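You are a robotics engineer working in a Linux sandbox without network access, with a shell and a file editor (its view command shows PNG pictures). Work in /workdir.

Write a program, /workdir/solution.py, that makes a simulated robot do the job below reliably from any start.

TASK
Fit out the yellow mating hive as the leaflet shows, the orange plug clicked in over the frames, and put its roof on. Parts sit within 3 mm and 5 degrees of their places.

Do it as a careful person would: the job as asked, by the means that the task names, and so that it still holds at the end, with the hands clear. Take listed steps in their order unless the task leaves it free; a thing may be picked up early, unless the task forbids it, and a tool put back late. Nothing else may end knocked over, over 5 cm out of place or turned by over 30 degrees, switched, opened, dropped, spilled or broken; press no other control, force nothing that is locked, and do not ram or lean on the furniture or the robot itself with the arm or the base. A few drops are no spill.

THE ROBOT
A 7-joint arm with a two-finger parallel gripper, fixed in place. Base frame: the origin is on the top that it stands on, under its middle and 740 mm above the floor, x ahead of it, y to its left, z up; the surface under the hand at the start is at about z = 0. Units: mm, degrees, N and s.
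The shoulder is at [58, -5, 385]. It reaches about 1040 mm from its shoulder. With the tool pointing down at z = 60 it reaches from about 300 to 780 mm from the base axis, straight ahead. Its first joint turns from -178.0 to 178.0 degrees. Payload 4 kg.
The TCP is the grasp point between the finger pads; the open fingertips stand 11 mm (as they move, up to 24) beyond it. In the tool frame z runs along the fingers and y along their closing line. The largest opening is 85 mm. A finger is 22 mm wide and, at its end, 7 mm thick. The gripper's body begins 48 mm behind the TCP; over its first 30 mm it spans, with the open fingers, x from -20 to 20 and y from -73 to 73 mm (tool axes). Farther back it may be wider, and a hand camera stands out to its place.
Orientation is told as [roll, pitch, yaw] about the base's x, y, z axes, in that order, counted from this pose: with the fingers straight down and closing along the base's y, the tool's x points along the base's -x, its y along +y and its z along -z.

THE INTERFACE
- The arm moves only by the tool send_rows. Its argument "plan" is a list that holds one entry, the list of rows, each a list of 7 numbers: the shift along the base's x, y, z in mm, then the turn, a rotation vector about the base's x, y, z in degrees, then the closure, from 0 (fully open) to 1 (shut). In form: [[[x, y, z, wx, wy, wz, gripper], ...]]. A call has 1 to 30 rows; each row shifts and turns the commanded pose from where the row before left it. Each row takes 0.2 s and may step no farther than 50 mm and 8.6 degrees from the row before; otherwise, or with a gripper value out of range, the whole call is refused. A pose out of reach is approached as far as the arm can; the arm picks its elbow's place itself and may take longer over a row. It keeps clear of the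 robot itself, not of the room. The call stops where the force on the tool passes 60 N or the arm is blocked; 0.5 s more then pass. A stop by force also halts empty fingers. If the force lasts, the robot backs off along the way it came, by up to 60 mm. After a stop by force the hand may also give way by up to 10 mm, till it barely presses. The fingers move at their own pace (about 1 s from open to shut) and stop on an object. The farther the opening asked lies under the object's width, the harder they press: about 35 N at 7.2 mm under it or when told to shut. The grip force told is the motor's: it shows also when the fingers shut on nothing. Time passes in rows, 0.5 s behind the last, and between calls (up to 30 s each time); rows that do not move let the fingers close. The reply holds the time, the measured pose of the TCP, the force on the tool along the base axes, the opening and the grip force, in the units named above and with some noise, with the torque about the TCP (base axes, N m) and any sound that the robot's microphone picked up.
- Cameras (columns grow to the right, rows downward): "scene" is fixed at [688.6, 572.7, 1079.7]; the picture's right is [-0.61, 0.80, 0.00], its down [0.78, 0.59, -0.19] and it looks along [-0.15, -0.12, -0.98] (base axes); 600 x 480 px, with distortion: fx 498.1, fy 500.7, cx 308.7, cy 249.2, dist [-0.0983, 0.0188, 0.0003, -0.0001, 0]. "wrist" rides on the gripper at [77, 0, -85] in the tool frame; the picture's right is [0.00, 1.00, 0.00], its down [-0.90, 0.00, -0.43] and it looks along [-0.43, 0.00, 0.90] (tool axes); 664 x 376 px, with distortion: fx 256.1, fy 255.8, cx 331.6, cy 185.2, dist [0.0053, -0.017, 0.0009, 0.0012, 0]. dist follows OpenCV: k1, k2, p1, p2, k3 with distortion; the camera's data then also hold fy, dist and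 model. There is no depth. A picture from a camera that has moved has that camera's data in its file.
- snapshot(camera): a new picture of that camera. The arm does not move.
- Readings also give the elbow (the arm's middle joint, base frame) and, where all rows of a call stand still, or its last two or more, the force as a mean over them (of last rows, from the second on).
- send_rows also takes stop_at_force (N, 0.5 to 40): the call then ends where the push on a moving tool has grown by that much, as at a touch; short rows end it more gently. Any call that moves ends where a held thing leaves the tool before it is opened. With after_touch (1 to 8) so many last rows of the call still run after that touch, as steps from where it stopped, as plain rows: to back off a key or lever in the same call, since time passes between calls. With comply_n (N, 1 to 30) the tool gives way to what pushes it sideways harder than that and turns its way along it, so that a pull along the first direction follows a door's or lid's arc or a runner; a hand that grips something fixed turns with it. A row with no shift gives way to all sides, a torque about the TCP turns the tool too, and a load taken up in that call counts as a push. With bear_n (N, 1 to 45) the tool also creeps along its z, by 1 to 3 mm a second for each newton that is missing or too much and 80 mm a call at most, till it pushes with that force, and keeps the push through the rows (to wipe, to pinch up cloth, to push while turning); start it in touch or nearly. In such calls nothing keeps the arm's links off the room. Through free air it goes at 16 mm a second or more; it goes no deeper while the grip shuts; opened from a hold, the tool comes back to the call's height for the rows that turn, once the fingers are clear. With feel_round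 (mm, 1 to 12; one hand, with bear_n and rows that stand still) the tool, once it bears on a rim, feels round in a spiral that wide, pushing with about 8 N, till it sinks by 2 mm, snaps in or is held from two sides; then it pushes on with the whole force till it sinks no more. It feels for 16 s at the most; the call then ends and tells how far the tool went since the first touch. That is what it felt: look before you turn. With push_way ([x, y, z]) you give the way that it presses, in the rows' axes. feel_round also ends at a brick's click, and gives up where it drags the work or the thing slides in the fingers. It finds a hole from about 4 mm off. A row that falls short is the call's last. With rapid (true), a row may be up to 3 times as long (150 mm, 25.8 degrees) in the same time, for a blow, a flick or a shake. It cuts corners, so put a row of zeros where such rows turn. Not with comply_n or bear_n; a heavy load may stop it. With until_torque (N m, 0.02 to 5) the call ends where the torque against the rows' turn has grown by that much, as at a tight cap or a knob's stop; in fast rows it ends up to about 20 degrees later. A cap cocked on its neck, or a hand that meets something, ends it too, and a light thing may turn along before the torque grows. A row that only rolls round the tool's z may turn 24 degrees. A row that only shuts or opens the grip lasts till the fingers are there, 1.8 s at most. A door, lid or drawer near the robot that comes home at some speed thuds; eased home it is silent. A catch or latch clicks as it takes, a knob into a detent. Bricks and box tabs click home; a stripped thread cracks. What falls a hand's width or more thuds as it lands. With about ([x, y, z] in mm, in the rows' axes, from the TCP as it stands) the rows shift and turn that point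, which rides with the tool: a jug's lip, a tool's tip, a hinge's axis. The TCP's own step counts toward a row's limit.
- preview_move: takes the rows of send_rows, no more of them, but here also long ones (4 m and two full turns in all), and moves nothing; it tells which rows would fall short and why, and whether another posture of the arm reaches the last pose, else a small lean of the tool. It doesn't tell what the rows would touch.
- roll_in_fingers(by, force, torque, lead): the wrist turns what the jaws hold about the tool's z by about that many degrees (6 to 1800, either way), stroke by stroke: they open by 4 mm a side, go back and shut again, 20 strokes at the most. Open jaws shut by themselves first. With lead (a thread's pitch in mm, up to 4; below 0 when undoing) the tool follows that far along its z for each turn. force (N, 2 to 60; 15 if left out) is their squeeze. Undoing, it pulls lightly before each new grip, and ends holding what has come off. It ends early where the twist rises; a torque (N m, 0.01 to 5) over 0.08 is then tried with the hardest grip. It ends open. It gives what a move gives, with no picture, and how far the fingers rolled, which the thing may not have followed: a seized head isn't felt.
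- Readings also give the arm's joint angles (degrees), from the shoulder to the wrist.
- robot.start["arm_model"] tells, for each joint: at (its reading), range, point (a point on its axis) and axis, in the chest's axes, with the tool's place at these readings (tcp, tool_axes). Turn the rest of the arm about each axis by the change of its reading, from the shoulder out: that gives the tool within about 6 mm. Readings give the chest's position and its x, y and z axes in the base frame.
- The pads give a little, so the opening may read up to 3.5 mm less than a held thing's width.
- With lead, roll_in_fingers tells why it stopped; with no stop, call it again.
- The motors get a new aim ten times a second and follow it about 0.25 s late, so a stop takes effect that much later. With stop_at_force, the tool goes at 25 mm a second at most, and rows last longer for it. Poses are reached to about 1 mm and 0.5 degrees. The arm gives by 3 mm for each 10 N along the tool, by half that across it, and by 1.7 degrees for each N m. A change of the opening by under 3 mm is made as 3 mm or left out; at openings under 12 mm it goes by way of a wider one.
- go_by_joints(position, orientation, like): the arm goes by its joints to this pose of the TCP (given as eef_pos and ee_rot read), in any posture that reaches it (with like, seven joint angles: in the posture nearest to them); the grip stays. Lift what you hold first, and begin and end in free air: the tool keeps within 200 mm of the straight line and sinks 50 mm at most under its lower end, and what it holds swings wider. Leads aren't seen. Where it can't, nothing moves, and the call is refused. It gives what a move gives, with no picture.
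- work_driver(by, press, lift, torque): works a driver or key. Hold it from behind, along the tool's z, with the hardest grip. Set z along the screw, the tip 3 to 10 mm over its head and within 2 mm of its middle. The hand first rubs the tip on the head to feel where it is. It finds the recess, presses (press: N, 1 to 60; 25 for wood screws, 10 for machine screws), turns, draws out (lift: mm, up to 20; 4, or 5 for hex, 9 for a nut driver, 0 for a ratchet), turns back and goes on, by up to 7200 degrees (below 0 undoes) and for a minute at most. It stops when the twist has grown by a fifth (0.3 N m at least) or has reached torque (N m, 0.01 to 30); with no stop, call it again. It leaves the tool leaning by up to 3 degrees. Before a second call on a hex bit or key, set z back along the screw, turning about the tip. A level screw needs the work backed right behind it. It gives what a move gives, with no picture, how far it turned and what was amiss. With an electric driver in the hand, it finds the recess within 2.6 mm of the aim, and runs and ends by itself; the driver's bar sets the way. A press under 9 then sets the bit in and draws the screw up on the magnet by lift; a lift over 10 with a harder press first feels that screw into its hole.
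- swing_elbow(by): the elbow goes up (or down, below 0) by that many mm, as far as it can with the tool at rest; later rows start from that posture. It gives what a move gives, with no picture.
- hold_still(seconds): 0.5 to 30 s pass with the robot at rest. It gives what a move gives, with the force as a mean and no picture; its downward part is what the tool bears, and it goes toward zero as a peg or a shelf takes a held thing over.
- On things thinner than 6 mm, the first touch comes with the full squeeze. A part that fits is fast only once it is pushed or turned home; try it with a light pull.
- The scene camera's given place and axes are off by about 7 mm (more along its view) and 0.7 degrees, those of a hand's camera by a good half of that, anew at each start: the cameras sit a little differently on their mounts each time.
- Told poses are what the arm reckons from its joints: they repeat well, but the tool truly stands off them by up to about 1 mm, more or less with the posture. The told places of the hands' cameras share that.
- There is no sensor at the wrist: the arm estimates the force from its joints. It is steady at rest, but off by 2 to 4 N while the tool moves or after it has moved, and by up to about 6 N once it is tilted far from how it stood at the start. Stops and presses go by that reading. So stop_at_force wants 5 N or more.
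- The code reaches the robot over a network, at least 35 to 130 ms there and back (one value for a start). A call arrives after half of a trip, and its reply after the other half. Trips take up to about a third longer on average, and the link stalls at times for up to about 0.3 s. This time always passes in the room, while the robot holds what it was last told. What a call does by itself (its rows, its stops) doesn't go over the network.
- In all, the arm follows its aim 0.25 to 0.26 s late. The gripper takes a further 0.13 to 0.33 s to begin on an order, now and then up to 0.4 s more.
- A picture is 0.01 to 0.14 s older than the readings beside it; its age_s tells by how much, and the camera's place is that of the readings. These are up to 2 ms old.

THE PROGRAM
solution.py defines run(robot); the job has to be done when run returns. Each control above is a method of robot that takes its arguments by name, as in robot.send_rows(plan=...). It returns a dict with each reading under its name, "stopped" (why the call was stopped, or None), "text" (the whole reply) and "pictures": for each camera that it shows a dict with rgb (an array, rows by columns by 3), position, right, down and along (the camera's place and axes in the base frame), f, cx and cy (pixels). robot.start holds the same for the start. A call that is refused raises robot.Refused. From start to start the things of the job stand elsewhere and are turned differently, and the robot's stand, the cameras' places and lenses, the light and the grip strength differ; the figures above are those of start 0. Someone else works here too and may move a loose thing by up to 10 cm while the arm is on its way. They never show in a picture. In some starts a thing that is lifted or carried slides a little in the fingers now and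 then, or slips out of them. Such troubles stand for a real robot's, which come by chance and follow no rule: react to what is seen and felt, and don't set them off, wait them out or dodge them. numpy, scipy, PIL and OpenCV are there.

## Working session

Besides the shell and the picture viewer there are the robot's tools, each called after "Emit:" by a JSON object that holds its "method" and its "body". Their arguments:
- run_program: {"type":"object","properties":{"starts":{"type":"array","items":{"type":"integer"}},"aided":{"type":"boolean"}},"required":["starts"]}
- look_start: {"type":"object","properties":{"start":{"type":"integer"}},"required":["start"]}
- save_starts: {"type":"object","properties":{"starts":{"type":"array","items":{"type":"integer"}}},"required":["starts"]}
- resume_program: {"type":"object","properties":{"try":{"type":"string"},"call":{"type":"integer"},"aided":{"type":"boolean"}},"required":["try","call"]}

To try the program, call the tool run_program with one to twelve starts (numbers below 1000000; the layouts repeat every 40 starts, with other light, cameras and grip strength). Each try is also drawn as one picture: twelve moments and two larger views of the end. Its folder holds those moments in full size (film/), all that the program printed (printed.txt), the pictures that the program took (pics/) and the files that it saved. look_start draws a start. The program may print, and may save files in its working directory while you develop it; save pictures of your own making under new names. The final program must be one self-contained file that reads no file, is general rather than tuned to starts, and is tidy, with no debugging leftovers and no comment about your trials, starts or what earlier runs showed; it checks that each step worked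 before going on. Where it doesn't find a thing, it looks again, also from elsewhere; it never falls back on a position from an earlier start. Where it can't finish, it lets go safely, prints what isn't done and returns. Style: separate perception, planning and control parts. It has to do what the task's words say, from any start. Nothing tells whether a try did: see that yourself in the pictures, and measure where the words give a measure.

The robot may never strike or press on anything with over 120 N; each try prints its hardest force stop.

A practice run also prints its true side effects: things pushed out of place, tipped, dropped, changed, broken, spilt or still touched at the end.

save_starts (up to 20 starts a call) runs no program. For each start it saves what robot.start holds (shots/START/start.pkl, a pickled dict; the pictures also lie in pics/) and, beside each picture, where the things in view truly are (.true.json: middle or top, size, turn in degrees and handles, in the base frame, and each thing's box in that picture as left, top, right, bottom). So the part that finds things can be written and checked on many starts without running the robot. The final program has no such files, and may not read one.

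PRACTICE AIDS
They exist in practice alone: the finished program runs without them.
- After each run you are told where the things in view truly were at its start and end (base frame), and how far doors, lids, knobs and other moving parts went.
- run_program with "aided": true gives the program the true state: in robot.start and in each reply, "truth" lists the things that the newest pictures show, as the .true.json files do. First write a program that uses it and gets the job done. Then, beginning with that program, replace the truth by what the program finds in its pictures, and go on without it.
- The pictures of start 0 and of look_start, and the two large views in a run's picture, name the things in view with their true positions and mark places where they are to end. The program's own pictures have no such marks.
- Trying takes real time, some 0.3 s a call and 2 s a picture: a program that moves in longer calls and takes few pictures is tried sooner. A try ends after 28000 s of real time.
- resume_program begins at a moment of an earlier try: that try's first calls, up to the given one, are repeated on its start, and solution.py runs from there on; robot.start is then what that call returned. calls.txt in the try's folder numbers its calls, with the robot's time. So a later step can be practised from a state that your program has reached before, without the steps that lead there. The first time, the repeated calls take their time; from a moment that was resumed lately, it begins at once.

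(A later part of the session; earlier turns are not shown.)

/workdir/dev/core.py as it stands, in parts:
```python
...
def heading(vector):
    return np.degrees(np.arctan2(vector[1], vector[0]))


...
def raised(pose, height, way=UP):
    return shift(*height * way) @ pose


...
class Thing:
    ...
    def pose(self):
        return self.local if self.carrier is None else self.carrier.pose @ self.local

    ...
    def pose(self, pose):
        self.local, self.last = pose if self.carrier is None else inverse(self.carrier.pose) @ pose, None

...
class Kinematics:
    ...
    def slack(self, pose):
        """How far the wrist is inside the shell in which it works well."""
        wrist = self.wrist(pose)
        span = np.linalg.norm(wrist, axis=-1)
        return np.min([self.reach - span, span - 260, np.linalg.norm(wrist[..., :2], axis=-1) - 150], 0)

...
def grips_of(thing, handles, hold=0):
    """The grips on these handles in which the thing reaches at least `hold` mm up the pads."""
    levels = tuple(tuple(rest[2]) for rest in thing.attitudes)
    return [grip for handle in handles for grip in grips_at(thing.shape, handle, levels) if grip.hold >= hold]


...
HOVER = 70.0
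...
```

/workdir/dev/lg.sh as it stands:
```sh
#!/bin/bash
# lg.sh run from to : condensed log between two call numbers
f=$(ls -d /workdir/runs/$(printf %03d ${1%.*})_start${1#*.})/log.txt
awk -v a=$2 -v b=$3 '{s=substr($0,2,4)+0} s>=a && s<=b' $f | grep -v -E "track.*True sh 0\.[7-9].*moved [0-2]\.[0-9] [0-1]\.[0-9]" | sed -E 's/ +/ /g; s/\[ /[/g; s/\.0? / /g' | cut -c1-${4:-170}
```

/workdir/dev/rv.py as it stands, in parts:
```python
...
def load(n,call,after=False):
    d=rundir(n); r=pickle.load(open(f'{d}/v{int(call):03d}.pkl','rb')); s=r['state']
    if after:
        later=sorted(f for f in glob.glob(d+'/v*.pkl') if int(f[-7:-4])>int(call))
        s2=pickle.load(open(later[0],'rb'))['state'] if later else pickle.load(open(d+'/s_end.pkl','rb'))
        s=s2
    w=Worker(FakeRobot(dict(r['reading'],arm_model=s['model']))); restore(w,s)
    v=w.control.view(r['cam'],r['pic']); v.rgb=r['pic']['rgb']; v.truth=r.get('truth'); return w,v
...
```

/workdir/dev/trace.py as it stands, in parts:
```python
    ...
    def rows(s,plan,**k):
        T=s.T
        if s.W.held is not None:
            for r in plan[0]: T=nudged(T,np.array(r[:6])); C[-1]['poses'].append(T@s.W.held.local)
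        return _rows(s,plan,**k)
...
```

Emit:
{"method": "run_program", "body": {"starts": [53,60,64,65,66,67,68,69,70,72,74,75], "aided": true}}

```text
start 53: the program ran to its end; ended at 820 s after 554 calls; force stops 0; side effects: none; picture: runs/032_start53/film.png
truly, at the start (base frame, mm): yellow mating hive middle [430.0, 441.0, 57.0], turned 92.0 degrees; little comb frame middle [253.0, 552.0, 51.0], turned -171.0 degrees; little comb frame middle [214.0, 546.0, 51.0], turned -171.0 degrees; little comb frame middle [174.0, 540.0, 51.0], turned -171.0 degrees; little comb frame middle [135.0, 534.0, 51.0], turned -171.0 degrees; white queen excluder middle [97.0, 528.0, 55.0], turned -171.0 degrees; red entrance gate middle [11.0, 586.0, 3.0], turned 107.0 degrees; blue bee feeder middle [247.0, 396.0, 45.0], turned 98.0 degrees; plywood crown board middle [829.0, 208.0, 12.0], turned 87.0 degrees; tin hive roof middle [755.0, 484.0, 31.0], turned -175.0 degrees; orange cell plug middle [471.0, 238.0, 14.0], turned 97.0 degrees; hive leaflet middle [505.0, 62.0, 133.0], turned -175.0 degrees
truly, at the end (base frame, mm): yellow mating hive middle [430.0, 440.0, 57.0], turned 92.0 degrees; tin hive roof middle [415.0, 439.0, 133.0], turned -88.0 degrees; wooden plug rest middle [230.0, 295.0, 12.0], turned 180.0 degrees; slotted frame holder middle [158.0, 538.0, 15.0], turned -171.0 degrees; hive leaflet middle [505.0, 62.0, 133.0], turned -175.0 degrees
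[ 65  113s] TROUBLE it slipped out of the fingers
[ 68  116s]  > hunt gate
[554  820s] END cpu 116 shots 85

start 60: the program ran to its end; ended at 678 s after 501 calls; force stops 0; side effects: none; picture: runs/032_start60/film.png
truly, at the start (base frame, mm): yellow mating hive middle [413.0, -456.0, 57.0], turned 102.0 degrees; little comb frame middle [548.0, -258.0, 51.0], turned 96.0 degrees; little comb frame middle [544.0, -218.0, 51.0], turned 96.0 degrees; little comb frame middle [540.0, -179.0, 51.0], turned 96.0 degrees; little comb frame middle [536.0, -139.0, 51.0], turned 96.0 degrees; white queen excluder middle [532.0, -101.0, 55.0], turned 96.0 degrees; red entrance gate middle [586.0, 36.0, 3.0], turned 22.0 degrees; blue bee feeder middle [334.0, -13.0, 45.0], turned -76.0 degrees; plywood crown board middle [264.0, -803.0, 12.0], turned -60.0 degrees; tin hive roof middle [506.0, -759.0, 31.0], turned 90.0 degrees; orange cell plug middle [479.0, 14.0, 14.0], turned 153.0 degrees; hive leaflet middle [98.0, -412.0, 133.0], turned 87.0 degrees; wooden plug rest middle [295.0, -180.0, 12.0], turned 90.0 degrees
truly, at the end (base frame, mm): yellow mating hive middle [413.0, -456.0, 57.0], turned 102.0 degrees; red entrance gate middle [492.0, -493.0, 52.0], turned 102.0 degrees; tin hive roof middle [399.0, -459.0, 133.0], turned 102.0 degrees; hive leaflet middle [98.0, -412.0, 133.0], turned 87.0 degrees; wooden plug rest middle [295.0, -180.0, 12.0], turned 90.0 degrees; slotted frame holder middle [539.0, -163.0, 15.0], turned 96.0 degrees
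[501  678s] END cpu 98 shots 78

start 64: the program ran to its end; ended at 836 s after 583 calls; force stops 0; side effects: none; picture: runs/032_start64/film.png
truly, at the start (base frame, mm): yellow mating hive middle [568.0, 96.0, 57.0], turned 110.0 degrees; little comb frame middle [453.0, 240.0, 51.0], turned 135.0 degrees; little comb frame middle [424.0, 269.0, 51.0], turned 135.0 degrees; little comb frame middle [396.0, 297.0, 51.0], turned 135.0 degrees; little comb frame middle [368.0, 325.0, 51.0], turned 135.0 degrees; white queen excluder middle [341.0, 352.0, 55.0], turned 135.0 degrees; red entrance gate middle [199.0, 443.0, 3.0], turned 19.0 degrees; blue bee feeder middle [390.0, -23.0, 45.0], turned 143.0 degrees; plywood crown board middle [670.0, -347.0, 12.0], turned 21.0 degrees; tin hive roof middle [821.0, -128.0, 31.0], turned 136.0 degrees; orange cell plug middle [314.0, 186.0, 14.0], turned -59.0 degrees; hive leaflet middle [285.0, -204.0, 133.0], turned 129.0 degrees
truly, at the end (base frame, mm): yellow mating hive middle [567.0, 95.0, 57.0], turned 109.0 degrees; red entrance gate middle [650.0, 70.0, 52.0], turned 109.0 degrees; tin hive roof middle [552.0, 92.0, 133.0], turned 109.0 degrees; slotted frame holder middle [385.0, 308.0, 15.0], turned 135.0 degrees; wooden plug rest middle [230.0, 117.0, 12.0], turned 135.0 degrees; hive leaflet middle [285.0, -204.0, 133.0], turned 129.0 degrees
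[111  168s] TROUBLE it slipped out of the fingers
[114  169s]  > hunt feeder
[123  181s]  > free feeder
[583  836s] END cpu 136 shots 87

start 65: the program ran to its end; ended at 824 s after 555 calls; force stops 0; side effects: none; picture: runs/032_start65/film.png
truly, at the start (base frame, mm): yellow mating hive middle [504.0, 479.0, 57.0], turned 88.0 degrees; little comb frame middle [299.0, 558.0, 51.0], turned 179.0 degrees; little comb frame middle [259.0, 559.0, 51.0], turned 179.0 degrees; little comb frame middle [219.0, 560.0, 51.0], turned 179.0 degrees; little comb frame middle [179.0, 560.0, 51.0], turned 179.0 degrees; white queen excluder middle [141.0, 561.0, 55.0], turned 179.0 degrees; red entrance gate middle [317.0, 395.0, 3.0], turned -58.0 degrees; blue bee feeder middle [148.0, 300.0, 45.0], turned -19.0 degrees; plywood crown board middle [828.0, 322.0, 12.0], turned -162.0 degrees; tin hive roof middle [836.0, 530.0, 31.0], turned 177.0 degrees; orange cell plug middle [371.0, 529.0, 14.0], turned -145.0 degrees; wooden plug rest middle [230.0, 295.0, 12.0], turned 180.0 degrees; slotted frame holder middle [203.0, 560.0, 15.0], turned 179.0 degrees
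truly, at the end (base frame, mm): yellow mating hive middle [503.0, 479.0, 57.0], turned 89.0 degrees; red entrance gate middle [572.0, 424.0, 52.0], turned 89.0 degrees; tin hive roof middle [490.0, 480.0, 133.0], turned -91.0 degrees; wooden plug rest middle [230.0, 295.0, 12.0], turned 180.0 degrees; slotted frame holder middle [203.0, 560.0, 15.0], turned 179.0 degrees; hive leaflet middle [579.0, 70.0, 133.0], turned -179.0 degrees
[ 94  156s] TROUBLE there is no free way
[ 99  163s] TROUBLE there is no free way
[554  824s] END cpu 118 shots 85

start 66: the program ran to its end; ended at 664 s after 458 calls; force stops 0; side effects: none; picture: runs/032_start66/film.png
truly, at the start (base frame, mm): yellow mating hive middle [574.0, 488.0, 57.0], turned -175.0 degrees; little comb frame middle [398.0, 535.0, 51.0], turned 171.0 degrees; little comb frame middle [359.0, 542.0, 51.0], turned 171.0 degrees; little comb frame middle [319.0, 548.0, 51.0], turned 171.0 degrees; little comb frame middle [280.0, 554.0, 51.0], turned 171.0 degrees; white queen excluder middle [242.0, 560.0, 55.0], turned 171.0 degrees; red entrance gate middle [275.0, 400.0, 3.0], turned 44.0 degrees; blue bee feeder middle [97.0, 296.0, 45.0], turned -146.0 degrees; plywood crown board middle [821.0, 201.0, 12.0], turned -171.0 degrees; tin hive roof middle [864.0, 545.0, 31.0], turned -180.0 degrees; orange cell plug middle [539.0, 290.0, 14.0], turned -153.0 degrees; hive leaflet middle [433.0, 95.0, 133.0], turned 176.0 degrees; wooden plug rest middle [280.0, 295.0, 12.0], turned 180.0 degrees
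truly, at the end (base frame, mm): yellow mating hive middle [574.0, 487.0, 57.0], turned -175.0 degrees; red entrance gate middle [620.0, 561.0, 52.0], turned -175.0 degrees; plywood crown board middle [575.0, 472.0, 120.0], turned -175.0 degrees; tin hive roof middle [867.0, 547.0, 31.0], turned -167.0 degrees; orange cell plug middle [644.0, 478.0, 113.0], turned -86.0 degrees
[451  651s] TROUBLE the roof could not be gripped
[457  658s]  > shunt roof
Stopped: the roof cannot be brought to its place. Not done: roof.
[458  664s] END cpu 90 shots 72

start 67: the program ran to its end; ended at 835 s after 582 calls; force stops 0; side effects: none; picture: runs/032_start67/film.png
truly, at the start (base frame, mm): yellow mating hive middle [472.0, 499.0, 57.0], turned -173.0 degrees; little comb frame middle [254.0, 527.0, 51.0], turned -168.0 degrees; little comb frame middle [215.0, 519.0, 51.0], turned -168.0 degrees; little comb frame middle [176.0, 511.0, 51.0], turned -168.0 degrees; little comb frame middle [137.0, 503.0, 51.0], turned -168.0 degrees; white queen excluder middle [100.0, 495.0, 55.0], turned -168.0 degrees; red entrance gate middle [153.0, 263.0, 3.0], turned -171.0 degrees; blue bee feeder middle [399.0, 302.0, 45.0], turned 6.0 degrees; plywood crown board middle [836.0, 304.0, 12.0], turned -179.0 degrees; tin hive roof middle [767.0, 522.0, 31.0], turned -170.0 degrees; orange cell plug middle [639.0, 303.0, 14.0], turned -28.0 degrees; slotted frame holder middle [160.0, 508.0, 15.0], turned -168.0 degrees; wooden plug rest middle [230.0, 295.0, 12.0], turned 180.0 degrees
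truly, at the end (base frame, mm): yellow mating hive middle [472.0, 498.0, 57.0], turned -172.0 degrees; red entrance gate middle [515.0, 575.0, 52.0], turned -172.0 degrees; tin hive roof middle [473.0, 483.0, 133.0], turned -173.0 degrees; wooden plug rest middle [230.0, 295.0, 12.0], turned 180.0 degrees; slotted frame holder middle [160.0, 508.0, 15.0], turned -168.0 degrees
[364  518s] TROUBLE it slipped out of the fingers
[367  521s]  > hunt crown board
[388  553s] TROUBLE it slipped out of the fingers
[391  557s]  > hunt crown board
[582  835s] END cpu 148 shots 92

start 68: the program ran to its end; ended at 735 s after 556 calls; force stops 0; side effects: none; picture: runs/032_start68/film.png
truly, at the start (base frame, mm): yellow mating hive middle [547.0, 68.0, 57.0], turned 140.0 degrees; little comb frame middle [463.0, 244.0, 51.0], turned 135.0 degrees; little comb frame middle [435.0, 272.0, 51.0], turned 135.0 degrees; little comb frame middle [407.0, 300.0, 51.0], turned 135.0 degrees; little comb frame middle [378.0, 328.0, 51.0], turned 135.0 degrees; white queen excluder middle [351.0, 355.0, 55.0], turned 135.0 degrees; red entrance gate middle [140.0, 316.0, 3.0], turned 111.0 degrees; blue bee feeder middle [320.0, 190.0, 45.0], turned 74.0 degrees; plywood crown board middle [652.0, -265.0, 12.0], turned 131.0 degrees; tin hive roof middle [835.0, -151.0, 31.0], turned 131.0 degrees; orange cell plug middle [242.0, 382.0, 14.0], turned 33.0 degrees; slotted frame holder middle [395.0, 312.0, 15.0], turned 135.0 degrees; wooden plug rest middle [230.0, 117.0, 12.0], turned 135.0 degrees
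truly, at the end (base frame, mm): yellow mating hive middle [547.0, 67.0, 57.0], turned 140.0 degrees; red entrance gate middle [632.0, 86.0, 52.0], turned 140.0 degrees; tin hive roof middle [537.0, 54.0, 133.0], turned 140.0 degrees; slotted frame holder middle [395.0, 311.0, 15.0], turned 135.0 degrees; wooden plug rest middle [230.0, 117.0, 12.0], turned 135.0 degrees; hive leaflet middle [337.0, -283.0, 133.0], turned 126.0 degrees
[ 63   92s] TROUBLE it slipped out of the fingers
[ 66   93s]  > hunt gate
[510  670s] TROUBLE the roof could not be gripped
[556  735s] END cpu 114 shots 86

start 69: the program ran to its end; ended at 931 s after 616 calls; force stops 0; side effects: none; picture: runs/032_start69/film.png
truly, at the start (base frame, mm): yellow mating hive middle [507.0, 394.0, 57.0], turned 9.0 degrees; little comb frame middle [245.0, 508.0, 51.0], turned 164.0 degrees; little comb frame middle [207.0, 518.0, 51.0], turned 164.0 degrees; little comb frame middle [168.0, 529.0, 51.0], turned 164.0 degrees; little comb frame middle [130.0, 540.0, 51.0], turned 164.0 degrees; white queen excluder middle [93.0, 550.0, 55.0], turned 164.0 degrees; red entrance gate middle [421.0, 565.0, 3.0], turned -126.0 degrees; blue bee feeder middle [192.0, 382.0, 45.0], turned 69.0 degrees; plywood crown board middle [926.0, 268.0, 12.0], turned 90.0 degrees; tin hive roof middle [816.0, 539.0, 31.0], turned 176.0 degrees; orange cell plug middle [377.0, 241.0, 14.0], turned -93.0 degrees; hive leaflet middle [447.0, 70.0, 133.0], turned 174.0 degrees; wooden plug rest middle [230.0, 295.0, 12.0], turned 180.0 degrees
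truly, at the end (base frame, mm): yellow mating hive middle [453.0, 393.0, 57.0], turned 9.0 degrees; tin hive roof middle [451.0, 407.0, 133.0], turned -170.0 degrees; wooden plug rest middle [230.0, 295.0, 12.0], turned 180.0 degrees; hive leaflet middle [447.0, 70.0, 133.0], turned 174.0 degrees; slotted frame holder middle [153.0, 533.0, 15.0], turned 164.0 degrees
[ 67  114s] TROUBLE it slipped out of the fingers
[ 70  116s]  > hunt gate
[ 81  138s]  > free gate
[ 95  186s]  > hunt gate
[616  931s] END cpu 164 shots 89

start 70: the program ran to its end; ended at 851 s after 558 calls; force stops 0; side effects: none; picture: runs/032_start70/film.png
truly, at the start (base frame, mm): yellow mating hive middle [560.0, 473.0, 57.0], turned 175.0 degrees; little comb frame middle [321.0, 542.0, 51.0], turned -162.0 degrees; little comb frame middle [283.0, 530.0, 51.0], turned -162.0 degrees; little comb frame middle [245.0, 517.0, 51.0], turned -162.0 degrees; little comb frame middle [207.0, 505.0, 51.0], turned -162.0 degrees; white queen excluder middle [170.0, 493.0, 55.0], turned -162.0 degrees; red entrance gate middle [97.0, 358.0, 3.0], turned 95.0 degrees; blue bee feeder middle [444.0, 282.0, 45.0], turned -139.0 degrees; plywood crown board middle [894.0, 203.0, 12.0], turned -106.0 degrees; tin hive roof middle [893.0, 518.0, 31.0], turned -177.0 degrees; orange cell plug middle [219.0, 262.0, 14.0], turned -64.0 degrees; slotted frame holder middle [229.0, 512.0, 15.0], turned -162.0 degrees; wooden plug rest middle [280.0, 295.0, 12.0], turned 180.0 degrees
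truly, at the end (base frame, mm): yellow mating hive middle [560.0, 472.0, 57.0], turned 174.0 degrees; red entrance gate middle [618.0, 537.0, 52.0], turned 174.0 degrees; tin hive roof middle [559.0, 457.0, 133.0], turned 174.0 degrees; wooden plug rest middle [280.0, 295.0, 12.0], turned 180.0 degrees; slotted frame holder middle [229.0, 512.0, 15.0], turned -162.0 degrees; hive leaflet middle [486.0, 92.0, 133.0], turned -177.0 degrees
[558  851s] END cpu 141 shots 84

start 72: the program ran to its end; ended at 685 s after 506 calls; force stops 0; side effects: none; picture: runs/032_start72/film.png
truly, at the start (base frame, mm): yellow mating hive middle [421.0, 487.0, 57.0], turned -172.0 degrees; little comb frame middle [223.0, 558.0, 51.0], turned -176.0 degrees; little comb frame middle [183.0, 555.0, 51.0], turned -176.0 degrees; little comb frame middle [143.0, 553.0, 51.0], turned -176.0 degrees; little comb frame middle [103.0, 550.0, 51.0], turned -176.0 degrees; white queen excluder middle [66.0, 548.0, 55.0], turned -176.0 degrees; red entrance gate middle [40.0, 391.0, 3.0], turned -138.0 degrees; blue bee feeder middle [-76.0, 504.0, 45.0], turned -5.0 degrees; plywood crown board middle [717.0, 310.0, 12.0], turned 6.0 degrees; tin hive roof middle [713.0, 540.0, 31.0], turned 5.0 degrees; orange cell plug middle [225.0, 379.0, 14.0], turned 93.0 degrees; hive leaflet middle [427.0, 87.0, 133.0], turned 173.0 degrees; wooden plug rest middle [130.0, 295.0, 12.0], turned 180.0 degrees
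truly, at the end (base frame, mm): yellow mating hive middle [422.0, 486.0, 57.0], turned -172.0 degrees; red entrance gate middle [464.0, 563.0, 52.0], turned -172.0 degrees; tin hive roof middle [425.0, 472.0, 133.0], turned 9.0 degrees; slotted frame holder middle [127.0, 552.0, 15.0], turned -176.0 degrees; hive leaflet middle [427.0, 87.0, 133.0], turned 173.0 degrees
[505  685s] END cpu 101 shots 77

start 74: the program ran to its end; ended at 1049 s after 729 calls; force stops 0; side effects: none; picture: runs/032_start74/film.png
truly, at the start (base frame, mm): yellow mating hive middle [489.0, 358.0, 57.0], turned -180.0 degrees; little comb frame middle [261.0, 501.0, 51.0], turned -177.0 degrees; little comb frame middle [221.0, 499.0, 51.0], turned -177.0 degrees; little comb frame middle [181.0, 497.0, 51.0], turned -177.0 degrees; little comb frame middle [141.0, 495.0, 51.0], turned -177.0 degrees; white queen excluder middle [103.0, 493.0, 55.0], turned -177.0 degrees; red entrance gate middle [388.0, 509.0, 3.0], turned -153.0 degrees; blue bee feeder middle [286.0, 349.0, 45.0], turned -156.0 degrees; plywood crown board middle [831.0, 253.0, 12.0], turned -85.0 degrees; tin hive roof middle [767.0, 484.0, 31.0], turned -179.0 degrees; orange cell plug middle [157.0, 246.0, 14.0], turned -142.0 degrees; wooden plug rest middle [230.0, 245.0, 12.0], turned 180.0 degrees; slotted frame holder middle [165.0, 496.0, 15.0], turned -177.0 degrees
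truly, at the end (base frame, mm): yellow mating hive middle [537.0, 279.0, 57.0], turned -179.0 degrees; red entrance gate middle [589.0, 350.0, 52.0], turned -179.0 degrees; tin hive roof middle [537.0, 264.0, 133.0], turned -179.0 degrees; hive leaflet middle [512.0, 61.0, 133.0], turned 172.0 degrees; wooden plug rest middle [230.0, 245.0, 12.0], turned 180.0 degrees
[178  223s] TROUBLE the gate does not go in
[425  556s] TROUBLE it slipped out of the fingers
[428  558s]  > hunt frame 3
[729 1049s] END cpu 213 shots 112

start 75: the program ran to its end; ended at 831 s after 568 calls; force stops 0; side effects: none; picture: runs/032_start75/film.png
truly, at the start (base frame, mm): yellow mating hive middle [541.0, 436.0, 57.0], turned 95.0 degrees; little comb frame middle [304.0, 530.0, 51.0], turned 173.0 degrees; little comb frame middle [264.0, 535.0, 51.0], turned 173.0 degrees; little comb frame middle [224.0, 540.0, 51.0], turned 173.0 degrees; little comb frame middle [185.0, 546.0, 51.0], turned 173.0 degrees; white queen excluder middle [147.0, 550.0, 55.0], turned 173.0 degrees; red entrance gate middle [394.0, 563.0, 3.0], turned -172.0 degrees; blue bee feeder middle [267.0, 406.0, 45.0], turned -99.0 degrees; plywood crown board middle [873.0, 341.0, 12.0], turned -177.0 degrees; tin hive roof middle [861.0, 527.0, 31.0], turned 177.0 degrees; orange cell plug middle [368.0, 242.0, 14.0], turned 62.0 degrees; hive leaflet middle [620.0, 129.0, 133.0], turned -177.0 degrees; wooden plug rest middle [280.0, 295.0, 12.0], turned 180.0 degrees
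truly, at the end (base frame, mm): yellow mating hive middle [541.0, 436.0, 57.0], turned 95.0 degrees; red entrance gate middle [615.0, 390.0, 52.0], turned 95.0 degrees; tin hive roof middle [527.0, 435.0, 133.0], turned -85.0 degrees; hive leaflet middle [620.0, 129.0, 133.0], turned -177.0 degrees; wooden plug rest middle [280.0, 295.0, 12.0], turned 180.0 degrees; slotted frame holder middle [208.0, 542.0, 15.0], turned 173.0 degrees
[568  831s] END cpu 139 shots 84
```

```bash
cd /workdir/dev; export OMP_NUM_THREADS=1; python chk.py 32; awk '/== roof/{p=1} p' ../runs/032_start66/log.txt | cut -c1-200; echo; awk '/== roof/{p=1} p' ../runs/032_start68/log.txt | cut -c1-200 | head -30
```

```text
53 10 snap ex:0.5/0 ga:1.5/0 fe:1.4/0 bo:0.5/0 ro:0.5/0 pl:1.2/0 fr3:0.7/0 fr2:1.0/1 fr1:0.8/0 fr0:1.4/0
60 10 snap ex:0.8/0 ga:0.7/0 fe:0.9/0 bo:0.7/0 ro:0.7/0 pl:1.7/0 fr3:1.1/0 fr2:1.0/0 fr1:1.3/0 fr0:0.3/0
64 10 snap ex:0.5/0 ga:1.4/0 fe:0.6/1 bo:1.9/0 ro:2.1/0 pl:1.9/0 fr3:1.0/1 fr2:0.7/0 fr1:1.4/0 fr0:1.5/0
65 10 snap ex:0.3/0 ga:1.8/0 fe:1.7/0 bo:1.3/0 ro:2.1/0 pl:1.9/0 fr3:0.8/0 fr2:0.7/1 fr1:0.4/0 fr0:0.9/0
66 10 snap ex:2.1/0 ga:0.4/0 fe:0.8/0 bo:0.3/0 ro:318.0/8 pl:0.5/0 fr3:0.7/0 fr2:1.2/0 fr1:0.5/0 fr0:1.6/0
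67 10 snap ex:0.8/0 ga:1.3/0 fe:0.7/1 bo:1.1/0 ro:1.1/1 pl:0.7/0 fr3:1.6/0 fr2:0.6/0 fr1:1.0/1 fr0:1.1/0
68 10 snap ex:1.2/0 ga:1.2/0 fe:0.7/0 bo:1.5/0 ro:1.6/0 pl:1.0/0 fr3:0.2/0 fr2:0.3/1 fr1:1.6/1 fr0:0.6/0
69 10 snap ex:1.5/0 ga:0.9/0 fe:1.0/0 bo:0.9/0 ro:0.9/1 pl:1.1/0 fr3:0.9/0 fr2:0.3/0 fr1:1.8/0 fr0:0.5/0
70 10 snap ex:2.6/1 ga:1.3/0 fe:0.3/0 bo:0.4/0 ro:0.6/0 pl:0.4/0 fr3:0.9/0 fr2:2.1/0 fr1:1.2/0 fr0:1.8/0
72 10 snap ex:1.2/0 ga:0.5/0 fe:0.7/0 bo:1.1/0 ro:1.2/1 pl:1.0/0 fr3:0.8/1 fr2:0.6/0 fr1:1.7/0 fr0:0.8/0
74 10 snap ex:0.5/0 ga:1.2/0 fe:1.0/0 bo:1.2/0 ro:0.3/0 pl:1.7/0 fr3:1.5/0 fr2:1.3/0 fr1:0.9/0 fr0:1.5/0
75 10 snap ex:0.4/0 ga:0.4/0 fe:0.7/1 bo:1.2/0 ro:1.0/0 pl:1.7/0 fr3:0.8/0 fr2:0.4/0 fr1:0.5/0 fr0:0.7/0
[428  612s] == roof cpu 82
[430  613s]  > inspect roof
[434  617s]   find roof W sh 0.92 n 480 [863.3 544.4  30.7] 
[434  617s]   track roof W True sh 0.92 n 480.0 moved 0.0 0.0 TRUE[0.7 0.6 0.3] 
[434  617s]   plan roof cost 7.4 w18 gc3.9 tw24 open 78/30 way [0. 0. 1.] tilt 50->50 entry 45  
[434  617s]  > pinch roof
[437  624s]    swing [-0.4 -0.1 -0.8  0.1  3.8 -0.6 -3.5]
[441  636s]   track roof W True sh 0.97 n 279.0 moved 0.5 0.1 TRUE[ 1.   0.6 -0. ] 
[449  646s]   set_opening width 20.5 F [1.0, 0.5, 3.6] 
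[451  651s]  > doubt roof
[451  651s] TROUBLE the roof could not be gripped
[454  653s]  > inspect roof
[457  658s]   find roof W sh 0.87 n 420 [866.9 546.6  30.5] 
[457  658s]   track roof W True sh 0.87 n 420.0 moved 0.0 0.0 TRUE[0.1 0.4 0.5] 
[457  658s]   plan roof None 
[457  658s]   stage roof None 
[457  658s]   plan roof None 
[457  658s]   stage roof None 
[457  658s]  > shunt roof
[457  658s]   shunt None (1.9s)
[458  664s] END cpu 90 shots 72

[494  646s] == roof cpu 104
[496  647s]   plan roof cost 2.2 w18 gc0.7 tw0 open 36/30 way [0. 0. 1.] tilt 25->25 entry 45  
[496  647s]  > pinch roof
[500  657s]   track roof W True sh 0.85 n 395.0 moved 2.7 0.7 TRUE[-0.4  0.3  0.6] 
[508  666s]   set_opening width 0.0 F [1.1, -2.3, -0.1] 
[510  670s]  > doubt roof
[510  670s] TROUBLE the roof could not be gripped
[513  672s]   track roof S False sh 0.03 n 199.0 moved 0.0 0.0 TRUE[-90.4 -28.7   0.6] 
[513  672s]   find roof S sh 0.33 n 254 [421.7 447.   31. ] 
[513  672s]  > inspect roof
[516  678s]   find roof W sh 0.93 n 320 [ 745.5 -179.5   30.9] 
[516  678s]   track roof W True sh 0.93 n 320.0 moved 0.0 0.0 TRUE[-0.5 -0.5  0.1] 
[516  678s]   plan roof cost 1.9 w18 gc0.7 tw0 open 36/30 way [0. 0. 1.] tilt 10->10 entry 45  
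[516  678s]  > pinch roof
[520  684s]   track roof W True sh 0.88 n 360.0 moved 0.5 0.1 TRUE[-0.5 -0.2  0.5] 
[528  693s]   set_opening width 18.0 F [0.9, -0.9, 0.0] 
[529  696s]  > insert roof
[537  707s]   gauge roof True pick 0 sh 0.92 dpart [-0.   0.1  0.4  0.  -0.2 -0. ] in hive [ -0.2 129.9 146.   -0.1   0.    0.1] TRUE[-0.5  0.5  0.4] 
[537  707s]   track hive W True sh 0.95 n 115.0 moved 1.6 0.3 TRUE[-1.8  1.1 -0. ] 
[543  718s]   gauge roof True pick 0 sh 0.93 dpart [-0.   0.1  0.  -0.   0.  -0.1] in hive [  1.4  -0.9 137.1   0.    0.   -0.2] TRUE[-0.6  0.9  0.9] 
[543  718s]   track hive W None sh 0.00 n 0.0 moved 0.0 0.0 TRUE[-1.8  1.1 -0. ] 
[550  728s]   gauge roof True pick 0 sh 0.94 dpart [ 0.   0.   0.1  0.   0.  -0.2] in hive [  0.    0.3 101.3   0.1   0.2   0.1] TRUE[-0.9  0.6  0.7] 
[550  728s]   track hive W None sh 0.00 n 0.0 moved 0.0 0.0 TRUE[-1.8  1.1 -0. ] 
[552  732s]   feel off [-2.2 -1.2  2.9 -0.2  0.3  0. ] slack 212 
[553  733s]  > verify roof
[555  734s]   track hive W None sh 0.00 n 0.0 moved 0.0 0.0 TRUE[-1.8  0.1 -0. ] 
[555  734s]   track roof W True sh 0.91 n 357.0 moved 2.5 0.2 local [  0.5   2.5 101.4   0.1   0.1  -0.1] TRUE[-0.1  0.   0.6] 
[556  735s] END cpu 114 shots 86
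```

```bash
cd /workdir/dev; sed -n 254,452p p5_planning.py
```

```text
    def __init__(self, shape, tip, width, twist):
        self.width, self.twist, self.tool = width, twist, tip @ shift(z=-fingertip(width))
        touching = np.ones(len(self.PAD), bool)
        for side in (-1, 1):
            inner, outer = (carry(tip, self.PAD + (0, side * (width / 2 + offset), 0)) for offset in (-0.5, 1.0))
            touching &= (shape.distance(inner) < 0) & (shape.distance(outer) > 0)
        self.pinch = carry(tip, self.PAD[touching].mean(0) if touching.any() else np.zeros(3))
        self.cost, self.hold = np.inf, -self.PAD[touching, 2].min(initial=0)
        if touching.sum() > 3:  # small pads and a shallow hold are poor
            self.cost = 7 / np.sqrt(touching.sum()) + max(14 - self.hold, 0) / 7 + abs(twist) / 8
        self.before = turned_about(self.tool, self.pinch, z=twist)
        self.lever = shape.centre - self.pinch

    def poorness(self, *poses):
        """A cost for small pads and for the torque of the thing's weight about the closing line in these poses."""
        return self.cost + max(abs(np.cross(self.lever, pose[2, :3]) @ self.tool[:3, 1]) for pose in poses) / 15

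    def suits(self, rest):
        """Whether the hand comes from above, and clears the table, while the thing rests on it in this pose."""
        tool = rest @ self.tool
        return tool[2, 2] < -0.3 and hand_clearance(tool, self.width + 5, []) >= 0.8


@functools.lru_cache(None)
def grips_at(shape, handle, levels):
    """All grips on a handle in which the hand touches the shape with its pads alone.

    Each of the `levels` is the row of a resting pose that gives heights over the table; it adds the depth of
    grip at which the fingertips just clear the table then.
    """
    grips, aside = [], shift(z=1000)
    frame = shift(*handle.point) @ {"x": turn(z=90), "y": turn(), "z": turn(x=90)}[handle.closing] @ TOOL_DOWN
    fingers = finger_shape(round(handle.width + 5)).skin(40) - (0, 0, fingertip(handle.width))
    for slide, tilt, side in itertools.product(handle.slides, handle.tilts, (0, 180)):
        line_up = frame @ shift(x=slide) @ turn(y=tilt) @ turn(z=side)
        deepest = [(1.6 - (fingers @ row[:3]).min() - row[3]) / row[2] for row in levels @ line_up if row[2] < -0.3]
        for bite in {12, 8, 5, 2, -1, -4} | {round(bite, 1) for bite in deepest if -7 < bite < 8}:
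            tip = line_up @ shift(z=bite)
            grip = Grip(shape, tip, handle.width, 0)
            if grip.cost < np.inf and hand_clearance(aside @ grip.tool, grip.width + 4, [(shape, aside)], 2.0) > 1.2:
                grips += [Grip(shape, tip, handle.width, twist) if twist else grip for twist in handle.twists]
    return grips


def grips_of(thing, handles, hold=0):
    """The grips on these handles in which the thing reaches at least `hold` mm up the pads."""
    levels = tuple(tuple(rest[2]) for rest in thing.attitudes)
    return [grip for handle in handles for grip in grips_at(thing.shape, handle, levels) if grip.hold >= hold]


class Choice:
    """Grips for one end of a move; `rate` gives a grip's cost there, which is endless if it cannot be used."""

    def __init__(self, grips, pose, rate):
        self.grips, self.rate = sorted(grips, key=lambda grip: grip.poorness(pose)), functools.lru_cache(None)(rate)

    def spread(self, rest):
        """For each turn of the hand the best usable grip that suits a rest, as {grip: cost}."""
        found = {}
        for grip in self.grips:
            kind = tuple(np.round(grip.before[:3, :3], 2).flat)
            if kind not in found and grip.suits(rest) and self.rate(grip) < np.inf:
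                found[kind] = grip
        return {grip: grip.cost + self.rate(grip) for grip in found.values()}


HOVER = 70.0
SLANTS = [carry(turn(z=yaw), (1, 0, 1)) for yaw in range(0, 360, 45)]

# A held thing is brought to `entry` mm over its place, and measured again `low` mm over it.
# `local` is the pose in the frame of the thing that takes it, if that is not the table.
Place = collections.namedtuple("Place", "pose entry low cost local", defaults=[30.0, 8.0, 0.0, None])
# The hand comes and goes with this opening along `way`, a vector that rises by 1.
Room = collections.namedtuple("Room", "cost opening way")
Plan = collections.namedtuple("Plan", "cost grip start place taking leaving onward")
# The shut fingertips go from one tool pose to another, bearing on a thing or pushing it.
Stroke = collections.namedtuple("Stroke", "start end bearing cost", defaults=[20.0])


class Planner:
    """Chooses how to take a thing so that it can be brought to one of several places."""

    def __init__(self, kinematics, kit):
        self.arm, self.kit = kinematics, kit
        self.failures = []  # tool poses that have given trouble

    @staticmethod
    def lifts(thing, start, bodies):
        """The ways, as (cost, way), along which a thing can be lifted from where it is."""
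        skin, own = carry(start, thing.shape.skin(6)), start[:3, 2] / max(start[2, 2], 0.1)
        ways = [(0.0, own)] * int(0.9 < start[2, 2] < 0.999) + [(0.0, UP)] + [(1.5, way) for way in SLANTS]
        enough = min(clearance(skin + UP, bodies, 1.0), 1.0) - 1.5
        free = [(cost, way) for cost, way in ways
                if all(clearance(skin + height * way, bodies, 1.0) > enough for height in (6, 15, 30, 50, HOVER))]
        return free or ways[:1]

    def room(self, tool, width, margins, bodies, own, ways=((0.0, UP),)):
        """The best room for the hand to come to a tool pose round the body `own`, or to leave it."""
        best, shut = Room(np.inf, None, UP), hand_clearance(tool, width, bodies)
        failures = sum(within(tool, other, 30, 17) for other in self.failures)
        for margin in margins if shut >= 0.8 and failures < 3 else ():
            opening = min(width + 2 * margin, 85)
            least = min(shut, hand_clearance(tool, opening, bodies))
            for cost, way in ways if least >= 0.8 else ():
                stroke = (raised(tool, height, way) for height in (0, 12, 30, 50, HOVER))
                if all(hand_clearance(pose, opening, bodies + [own], 1.0) >= 0.8 for pose in stroke):
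                    cost += 2 / least + 1.5 / margin + 3 * failures
                    best = Room(cost, opening, way) if cost < best.cost else best
                    break
            if least > 5 and best.opening:
                break
        return best

    def taking(self, thing, start, grip, bodies, ways):
        """The room for picking a thing up; a twisted grip also needs room for the thing to turn."""
        for share in (0.5, 1.0) if grip.twist else ():
            turned = start @ turned_about(np.eye(4), grip.pinch, z=share * grip.twist)
            if clearance(carry(turned, thing.shape.skin(15)) + 4 * UP, bodies, 4.0) < 3:
                return Room(np.inf, None, UP)
        margins = (30, 20) if grip.twist else (9, 6, 4, 2.5)
        return self.room(start @ grip.before, grip.width, margins, bodies, (thing.shape, start), ways)

    def leaving(self, thing, place, grip, bodies):
        return self.room(place.pose @ grip.tool, grip.width, (6, 4, 2.5), bodies, (thing.shape, place.pose))

    def ease(self, tools, height):
        """A cost for how near the limits of reach a vertical stroke above each tool pose lies."""
        slack = np.minimum(self.arm.slack(tools), self.arm.slack(raised(tools, height)))
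        cost = 6 / (np.abs(slack) + 6) + 0.8 * (1 + tools[..., 2, 2])
        return np.where((slack < 0) | (tools[..., 2, 2] > -0.3), np.inf, cost)

    def stroke(self, tool, top, router):
        """The postures in which the arm can go down to a tool pose, and up again."""
        paths, sound = self.arm.follow(self.arm.postures(top), through([top, tool, top]))
        return np.array([path[0] for path in paths[sound] if router.arm_room(path) > 0]).reshape(-1, 7)

    def carrying(self, thing, grip, pick, way, place, bodies):
        """A cost for the arm's postures from the pick to the place, and the way if it needs no change of posture."""
        router = Router(self.arm, bodies, grip.width, (thing.shape, inverse(grip.tool)))
        put, hover = place.pose @ grip.tool, raised(pick, HOVER, way)
        postures = self.stroke(pick, hover, router)
        if not len(postures) or not len(self.stroke(put, raised(put, place.entry), router)):
            return np.inf, []
        route = router.route(postures, hover, raised(put, place.entry), [put])
        return (2.5, []) if route is None else (min(route[0] / 4, 2.0), sum(route[1], []) + [put])

    def plan(self, thing, start, places, grips):
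        """The best plan to bring a thing from a pose to one of the places with one of the grips, or None."""
        bodies = self.kit.obstacles(thing)
        costs = np.array([self.ease(place.pose @ np.array([grip.tool for grip in grips]), place.entry) + place.cost
                          for place in places])
        costs += self.ease(start @ np.array([grip.before for grip in grips]), HOVER)
        costs += [grip.poorness(start, places[0].pose) for grip in grips]
        ways, rooms, plans = self.lifts(thing, start, bodies), {}, []
        for index, number in zip(*np.unravel_index(np.argsort(costs, axis=None), costs.shape)):
            cost, grip, place = costs[index, number], grips[number], places[index]
            best = min((plan.cost for plan in plans), default=np.inf)
            if cost + 1.0 >= best or len(plans) > 12:
                break
            taking = rooms[number] = rooms.get(number) or self.taking(thing, start, grip, bodies, ways)
            if cost + taking.cost < best:
                leaving = self.leaving(thing, place, grip, bodies)
                cost += taking.cost + leaving.cost
                if cost < best:
                    strain, onward = self.carrying(thing, grip, start @ grip.before, taking.way, place, bodies)
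                    if strain < np.inf:
                        plans.append(Plan(cost + strain, grip, start, place, taking, leaving, onward))
        return min(plans, key=lambda plan: plan.cost, default=None)

    def takers(self, thing, handles, hold=0):
        """The choice of grips for picking a thing up."""
        start, bodies = thing.pose, self.kit.obstacles(thing)
        ways = self.lifts(thing, start, bodies)

        def rate(grip):
            tool = start @ grip.before
            if self.ease(tool, HOVER) < np.inf and (room := self.taking(thing, start, grip, bodies, ways)).opening:
                if len(self.stroke(tool, raised(tool, HOVER, room.way), Router(self.arm, bodies, grip.width))):
                    return self.ease(tool, HOVER) + room.cost
            return np.inf
        return Choice(grips_of(thing, handles, hold), start, rate)

    def givers(self, fitting, hold=0):
        """The choice of grips for putting a part in its seat."""
        thing, bodies, (places, grips) = fitting.thing, self.kit.obstacles(fitting.thing), self.seats(fitting, hold)

        def rate(grip):
            eases = [self.ease(place.pose @ grip.tool, place.entry) + place.cost for place in places]
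            costs = (eases[i] + self.leaving(thing, places[i], grip, bodies).cost
                     for i in np.argsort(eases)[:6] if eases[i] < np.inf)
            return next((cost for cost in costs if cost < np.inf), np.inf)
        return Choice([grip for grip in grips if not grip.twist], places[0].pose, rate)

    def lodgings(self, thing, rests, choices, gap):
        """Poses on the table, `gap` clear of all else, with grips of each choice in easy reach, and those grips."""
        start, centre, steps = thing.pose, thing.shape.centre, np.arange(-1000, 1001, 40)
        bodies, skin, margin = self.kit.obstacles(thing), thing.shape.skin(20), 0.5 * thing.shape.radius
        sites = [shift(*site) for site in thing.centre[:2] + np.array(list(itertools.product(steps, steps)))
```

```bash
cd /workdir/dev; ./lg.sh 32.65 80 112 170; echo; ./lg.sh 32.74 30 200 150 | grep -v "track hive W True" | head -70
```

```text
[82 129s] gauge gate True pick 0 sh 0.89 dpart [0.2 -0.5 -0.1 -0.4 -0.1 0.1] in hive [-51.9 -73.7 45 6.3 0.1 0.3] TRUE[0.5 1.5 0.6] 
[84 134s] > verify gate
[86 134s] == feeder cpu 31
[88 135s] > inspect feeder
[92 148s] find feeder W sh 0.96 n 175 [147.9 298.7 45.6] 
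[92 148s] plan feeder cost 2.3 w12 gc0.8 tw0 open 30/24 way [0 0 1.] tilt 20->20 entry 116 
[92 148s] > pinch feeder
[94 156s] REFUSED go_by_joints it found no way there; nothing moved {'position': [141.0, 364.0, 366.0], 'like': [93.0, 16.0, 0.0, 99.0, 19.0, 74.0, -118.0], 'orientation'
[94 156s] TROUBLE there is no free way
[97 159s] plan feeder cost 2.3 w12 gc0.8 tw0 open 30/24 way [0 0 1.] tilt 20->20 entry 116 (1.6s)
[97 159s] > pinch feeder
[99 163s] TROUBLE there is no free way
[102 166s] plan feeder cost 2.3 w12 gc0.8 tw0 open 30/24 way [0 0 1.] tilt 20->20 entry 116 
[102 166s] > pinch feeder
[105 170s] swing [-1.5 0 -2.3 -0.1 0.9 -0.1 -0.7]

[31 61s] set_opening width 50 F [2.2, 0.0, 0.1] 
[32 63s] > lay_down 
[37 72s] gauge gate True pick 0 sh 0.96 dpart [0.2 0.1 -0.2 0.2 -0.2 -0.1] in hive [-98.9 -157.9 33.7 62.7 52.2 66.9] TRUE[-0.4 -0.4 -1.1] 
[46 84s] track hive S True sh 0.10 n 350 moved 91.8 0.5 TRUE[-0.2 0.8 0 ] 
[46 84s] > inspect gate
[49 88s] find gate W sh 0.89 n 159 [548 508.7 3.8] 
[49 88s] track roof W True sh 0.96 n 141 moved 4.2 0.1 TRUE[0.3 -0.8 -0.3] 
[49 88s] > inspect hive
[52 93s] find hive W sh 0.71 n 481 [537 279.6 57.6] 
[52 93s] plan gate cost 8.1 w50 gc1.9 tw0 open 68/62 way [0 0 1.] tilt 41->29 entry 80 
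[52 93s] > pinch gate
[65 114s] set_opening width 50 F [0.1, -0.1, 0.2] 
[66 117s] > insert gate
[74 128s] gauge gate True pick 7 sh 0.89 dpart [0.5 7.3 -2.9 4.7 0 0.1] in hive [-51.4 -75 122.1 11.3 0.2 0.4] TRUE[-0.2 4.7 3 ] 
[79 133s] gauge gate True pick 0 sh 0.91 dpart [0.1 -0.2 0.3 -0.1 0 -0.1] in hive [-51.7 -81.8 125.5 6.3 0 0 ] TRUE[1.1 3.9 3.7] 
[85 140s] gauge gate True pick 0 sh 0.90 dpart [-0.1 0 -0.8 -0 0 0 ] in hive [-51.7 -73.7 57.7 6.3 0.1 -0.1] TRUE[0.3 3.5 4.3] 
[90 144s] ! send_rows {'stop_at_force': 7} stopped in row 8: touch [] F [-0.1, -0.9, 4.1] z 138.0
[92 147s] gauge gate True pick 0 sh 0.88 dpart [0 -0.3 -0.3 -0.2 -0 0.1] in hive [-52.1 -72.5 50.9 6.6 -0.2 0.5] TRUE[0.9 3.8 4.3] 
[95 149s] gauge gate True pick 0 sh 0.90 dpart [0 -0.2 -0.1 -0.1 0 -0 ] in hive [-50.1 -72.4 62.5 6.8 -0.6 0.8] TRUE[1 3.8 4.5] 
[101 154s] gauge gate True pick 0 sh 0.90 dpart [-0 -0.1 -0.3 -0.1 -0 -0 ] in hive [-51.6 -74.3 59.5 6.3 -0.2 0.3] TRUE[0.1 4 4.5] 
[106 158s] ! send_rows {'stop_at_force': 7} stopped in row 8: touch [] F [-0.8, -1.3, 2.7] z 138.0
[108 161s] gauge gate True pick 0 sh 0.90 dpart [0 -0.2 -0.1 -0.2 0 0 ] in hive [-51.8 -73.1 50 6.5 0 -0.2] TRUE[0.7 4.1 5 ] 
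[111 163s] gauge gate True pick 0 sh 0.90 dpart [0 -0.3 -0 -0.2 -0 -0 ] in hive [-52.3 -73.5 61.6 6.3 0 -0.2] TRUE[0.5 4 4.4] 
[117 168s] gauge gate True pick 0 sh 0.90 dpart [-0 -0.5 0.2 -0.4 -0 0 ] in hive [-51.2 -74.7 59.4 6.4 0.4 -0.2] TRUE[0.9 3.5 4.6] 
[122 172s] ! send_rows {'stop_at_force': 7} stopped in row 8: touch [] F [-0.1, -1.8, 2.1] z 137.4
[124 175s] gauge gate True pick 0 sh 0.90 dpart [0 -0.1 -0.4 -0 0 -0 ] in hive [-52.6 -73.1 50.1 6.7 0.1 0.3] TRUE[0.4 3.1 5 ] 
[127 178s] gauge gate True pick 0 sh 0.91 dpart [-0 -0.2 0 -0.1 -0 0 ] in hive [-51.7 -73.3 62.6 6.6 0 0.4] TRUE[0.9 2.9 4.3] 
[133 182s] gauge gate True pick 0 sh 0.92 dpart [-0 -0.3 -0.1 -0.2 0 -0 ] in hive [-52.9 -74.7 59.1 6.4 0 -0.2] TRUE[0.8 2.9 4.8] 
[138 187s] ! send_rows {'stop_at_force': 7} stopped in row 8: touch [] F [1.2, 0.5, 0.2] z 135.9
[140 190s] gauge gate True pick 5 sh 0.91 dpart [-0.6 3.2 5.5 2.4 -0 0 ] in hive [-52.5 -69.1 53.7 9.4 -0.2 0.2] TRUE[0 4.3 0.1] 
[143 192s] gauge gate True pick 0 sh 0.91 dpart [-0 -1.3 -0 -0.9 -0 0 ] in hive [-52.4 -70.3 65.1 8.4 -0.3 0.2] TRUE[0 2.7 -0.8] 
[149 197s] gauge gate True pick 0 sh 0.90 dpart [-0 -0 0.1 -0 0 0.1] in hive [-52.2 -73.4 59.6 7 -0.1 0.2] TRUE[-0.4 2.5 -0.5] 
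[154 201s] ! send_rows {'stop_at_force': 7} stopped in row 5: touch [] F [1.0, -1.9, 1.7] z 136.8
[156 204s] gauge gate True pick 0 sh 0.89 dpart [0 -0 -0.4 -0 -0 0 ] in hive [-52.2 -72 53.6 6.7 0.2 0.4] TRUE[-0.3 3.1 -0.6] 
[159 206s] gauge gate True pick 0 sh 0.86 dpart [-0 -0.1 0.1 -0 -0 0 ] in hive [-51.9 -73.2 65.7 6.6 0.3 0.3] TRUE[-0.3 3 0.2] 
[165 211s] gauge gate True pick 0 sh 0.86 dpart [-0 0.1 0.2 0 -0 -0.1] in hive [-51.4 -74.2 58.9 6.7 -0.4 -0.2] TRUE[-0.1 2.7 0.1] 
[170 215s] ! send_rows {'stop_at_force': 7} stopped in row 5: touch [] F [1.1, -0.9, 3.4] z 138.0
[172 217s] gauge gate True pick 0 sh 0.87 dpart [0 -0.2 0.1 -0.1 -0 0 ] in hive [-52.2 -73.3 55.1 6.5 0.2 0.3] TRUE[-0.3 2.6 -0.2] 
[175 220s] gauge gate True pick 0 sh 0.85 dpart [0 0.2 -0.1 0.2 -0 -0 ] in hive [-51.2 -73.1 66.4 6.8 0.2 0.3] TRUE[-0.6 3.2 -0.5] 
[178 223s] TROUBLE the gate does not go in
[179 227s] > lay_down 
[183 235s] gauge gate True pick 0 sh 0.82 dpart [0 -0.6 -0 -0.4 -0 0 ] in hive [-53.9 -237.3 32.1 61.9 51.9 66.9] TRUE[-0.7 0.1 -3.3] 
[188 240s] ! send_rows {'stop_at_force': 6} stopped in row 6: touch [] F [-0.9, -1.9, -0.1] z 30.5
[193 248s] > inspect gate
[197 254s] find gate W sh 0.91 n 163 [548.8 508.9 3.6] 
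[197 254s] plan gate cost 11.1 w50 gc1.9 tw0 open 68/62 way [0 0 1.] tilt 41->28 entry 80 
[197 254s] > pinch gate
```

```bash
cd /workdir/dev; export OMP_NUM_THREADS=1; cat > t46.py <<'E'
from rv import *
for c in (434,457):
    w,v=load('32.66',c,True); k=w.kit; P=w.planner; t=k.roof
    print(c,t.centre,heading(t.pose[:2,0]),w.control.arm.shoulder,w.control.arm.reach,w.control.arm.hand)
    gs=grips_of(t,t.handles); rows=[]
    for g in gs:
        T=t.pose@g.before; rows.append((min(P.arm.slack(T),P.arm.slack(raised(T,HOVER))),P.arm.slack(T),P.arm.slack(raised(T,HOVER)),np.degrees(np.arccos(-T[2,2])),g.twist,g.hold,g.cost,*g.pinch))
    for r in sorted(rows,key=lambda r:-r[0])[:8]: print(np.array(r))
E
python t46.py; python rv.py 32.66 1 2 - 0 441a 457a && echo ok
```

```text
434 [863.34 544.36  30.68] 0.599667146528508 [ 60.    0.  384.8] 728.157709495825 309.50003554640307
[ 57.7   57.7   76.93  70.    24.     7.     5.32 -41.21   0.    54.49]
[ 57.7   57.7   76.93  70.    24.     7.     5.32 -41.21  -0.    54.49]
[ 55.59  55.59  71.86  65.    24.     7.     5.35 -41.11   0.    54.84]
[ 55.59  55.59  71.86  65.    24.     7.     5.35 -41.11  -0.    54.84]
[ 55.09  55.09  74.36  70.    24.    11.     4.48 -39.69   0.    54.1 ]
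[ 55.09  55.09  74.36  70.    24.    11.     4.48 -39.69  -0.    54.1 ]
[ 53.02  53.02  69.35  65.    24.    11.     4.48 -39.57   0.    54.6 ]
[ 53.02  53.02  69.35  65.    24.    11.     4.48 -39.57  -0.    54.6 ]
457 [866.87 546.64  30.5 ] 13.267406239083872 [ 60.    0.  384.8] 728.157709495825 309.50003554640307
[ 65.4   65.4   84.74  69.79  24.     7.     5.32 -41.21   0.    54.49]
[ 65.4   65.4   84.74  69.79  24.     7.     5.32 -41.21  -0.    54.49]
[ 62.85  62.85  79.18  64.79  24.     7.     5.35 -41.11   0.    54.84]
[ 62.85  62.85  79.18  64.79  24.     7.     5.35 -41.11  -0.    54.84]
[ 62.5   62.5   81.86  69.79  24.    11.     4.48 -39.69   0.    54.1 ]
[ 62.5   62.5   81.86  69.79  24.    11.     4.48 -39.69  -0.    54.1 ]
[ 59.98  59.98  76.37  64.79  24.    11.     4.48 -39.57   0.    54.6 ]
[ 59.98  59.98  76.37  64.79  24.    11.     4.48 -39.57  -0.    54.6 ]
ok
```

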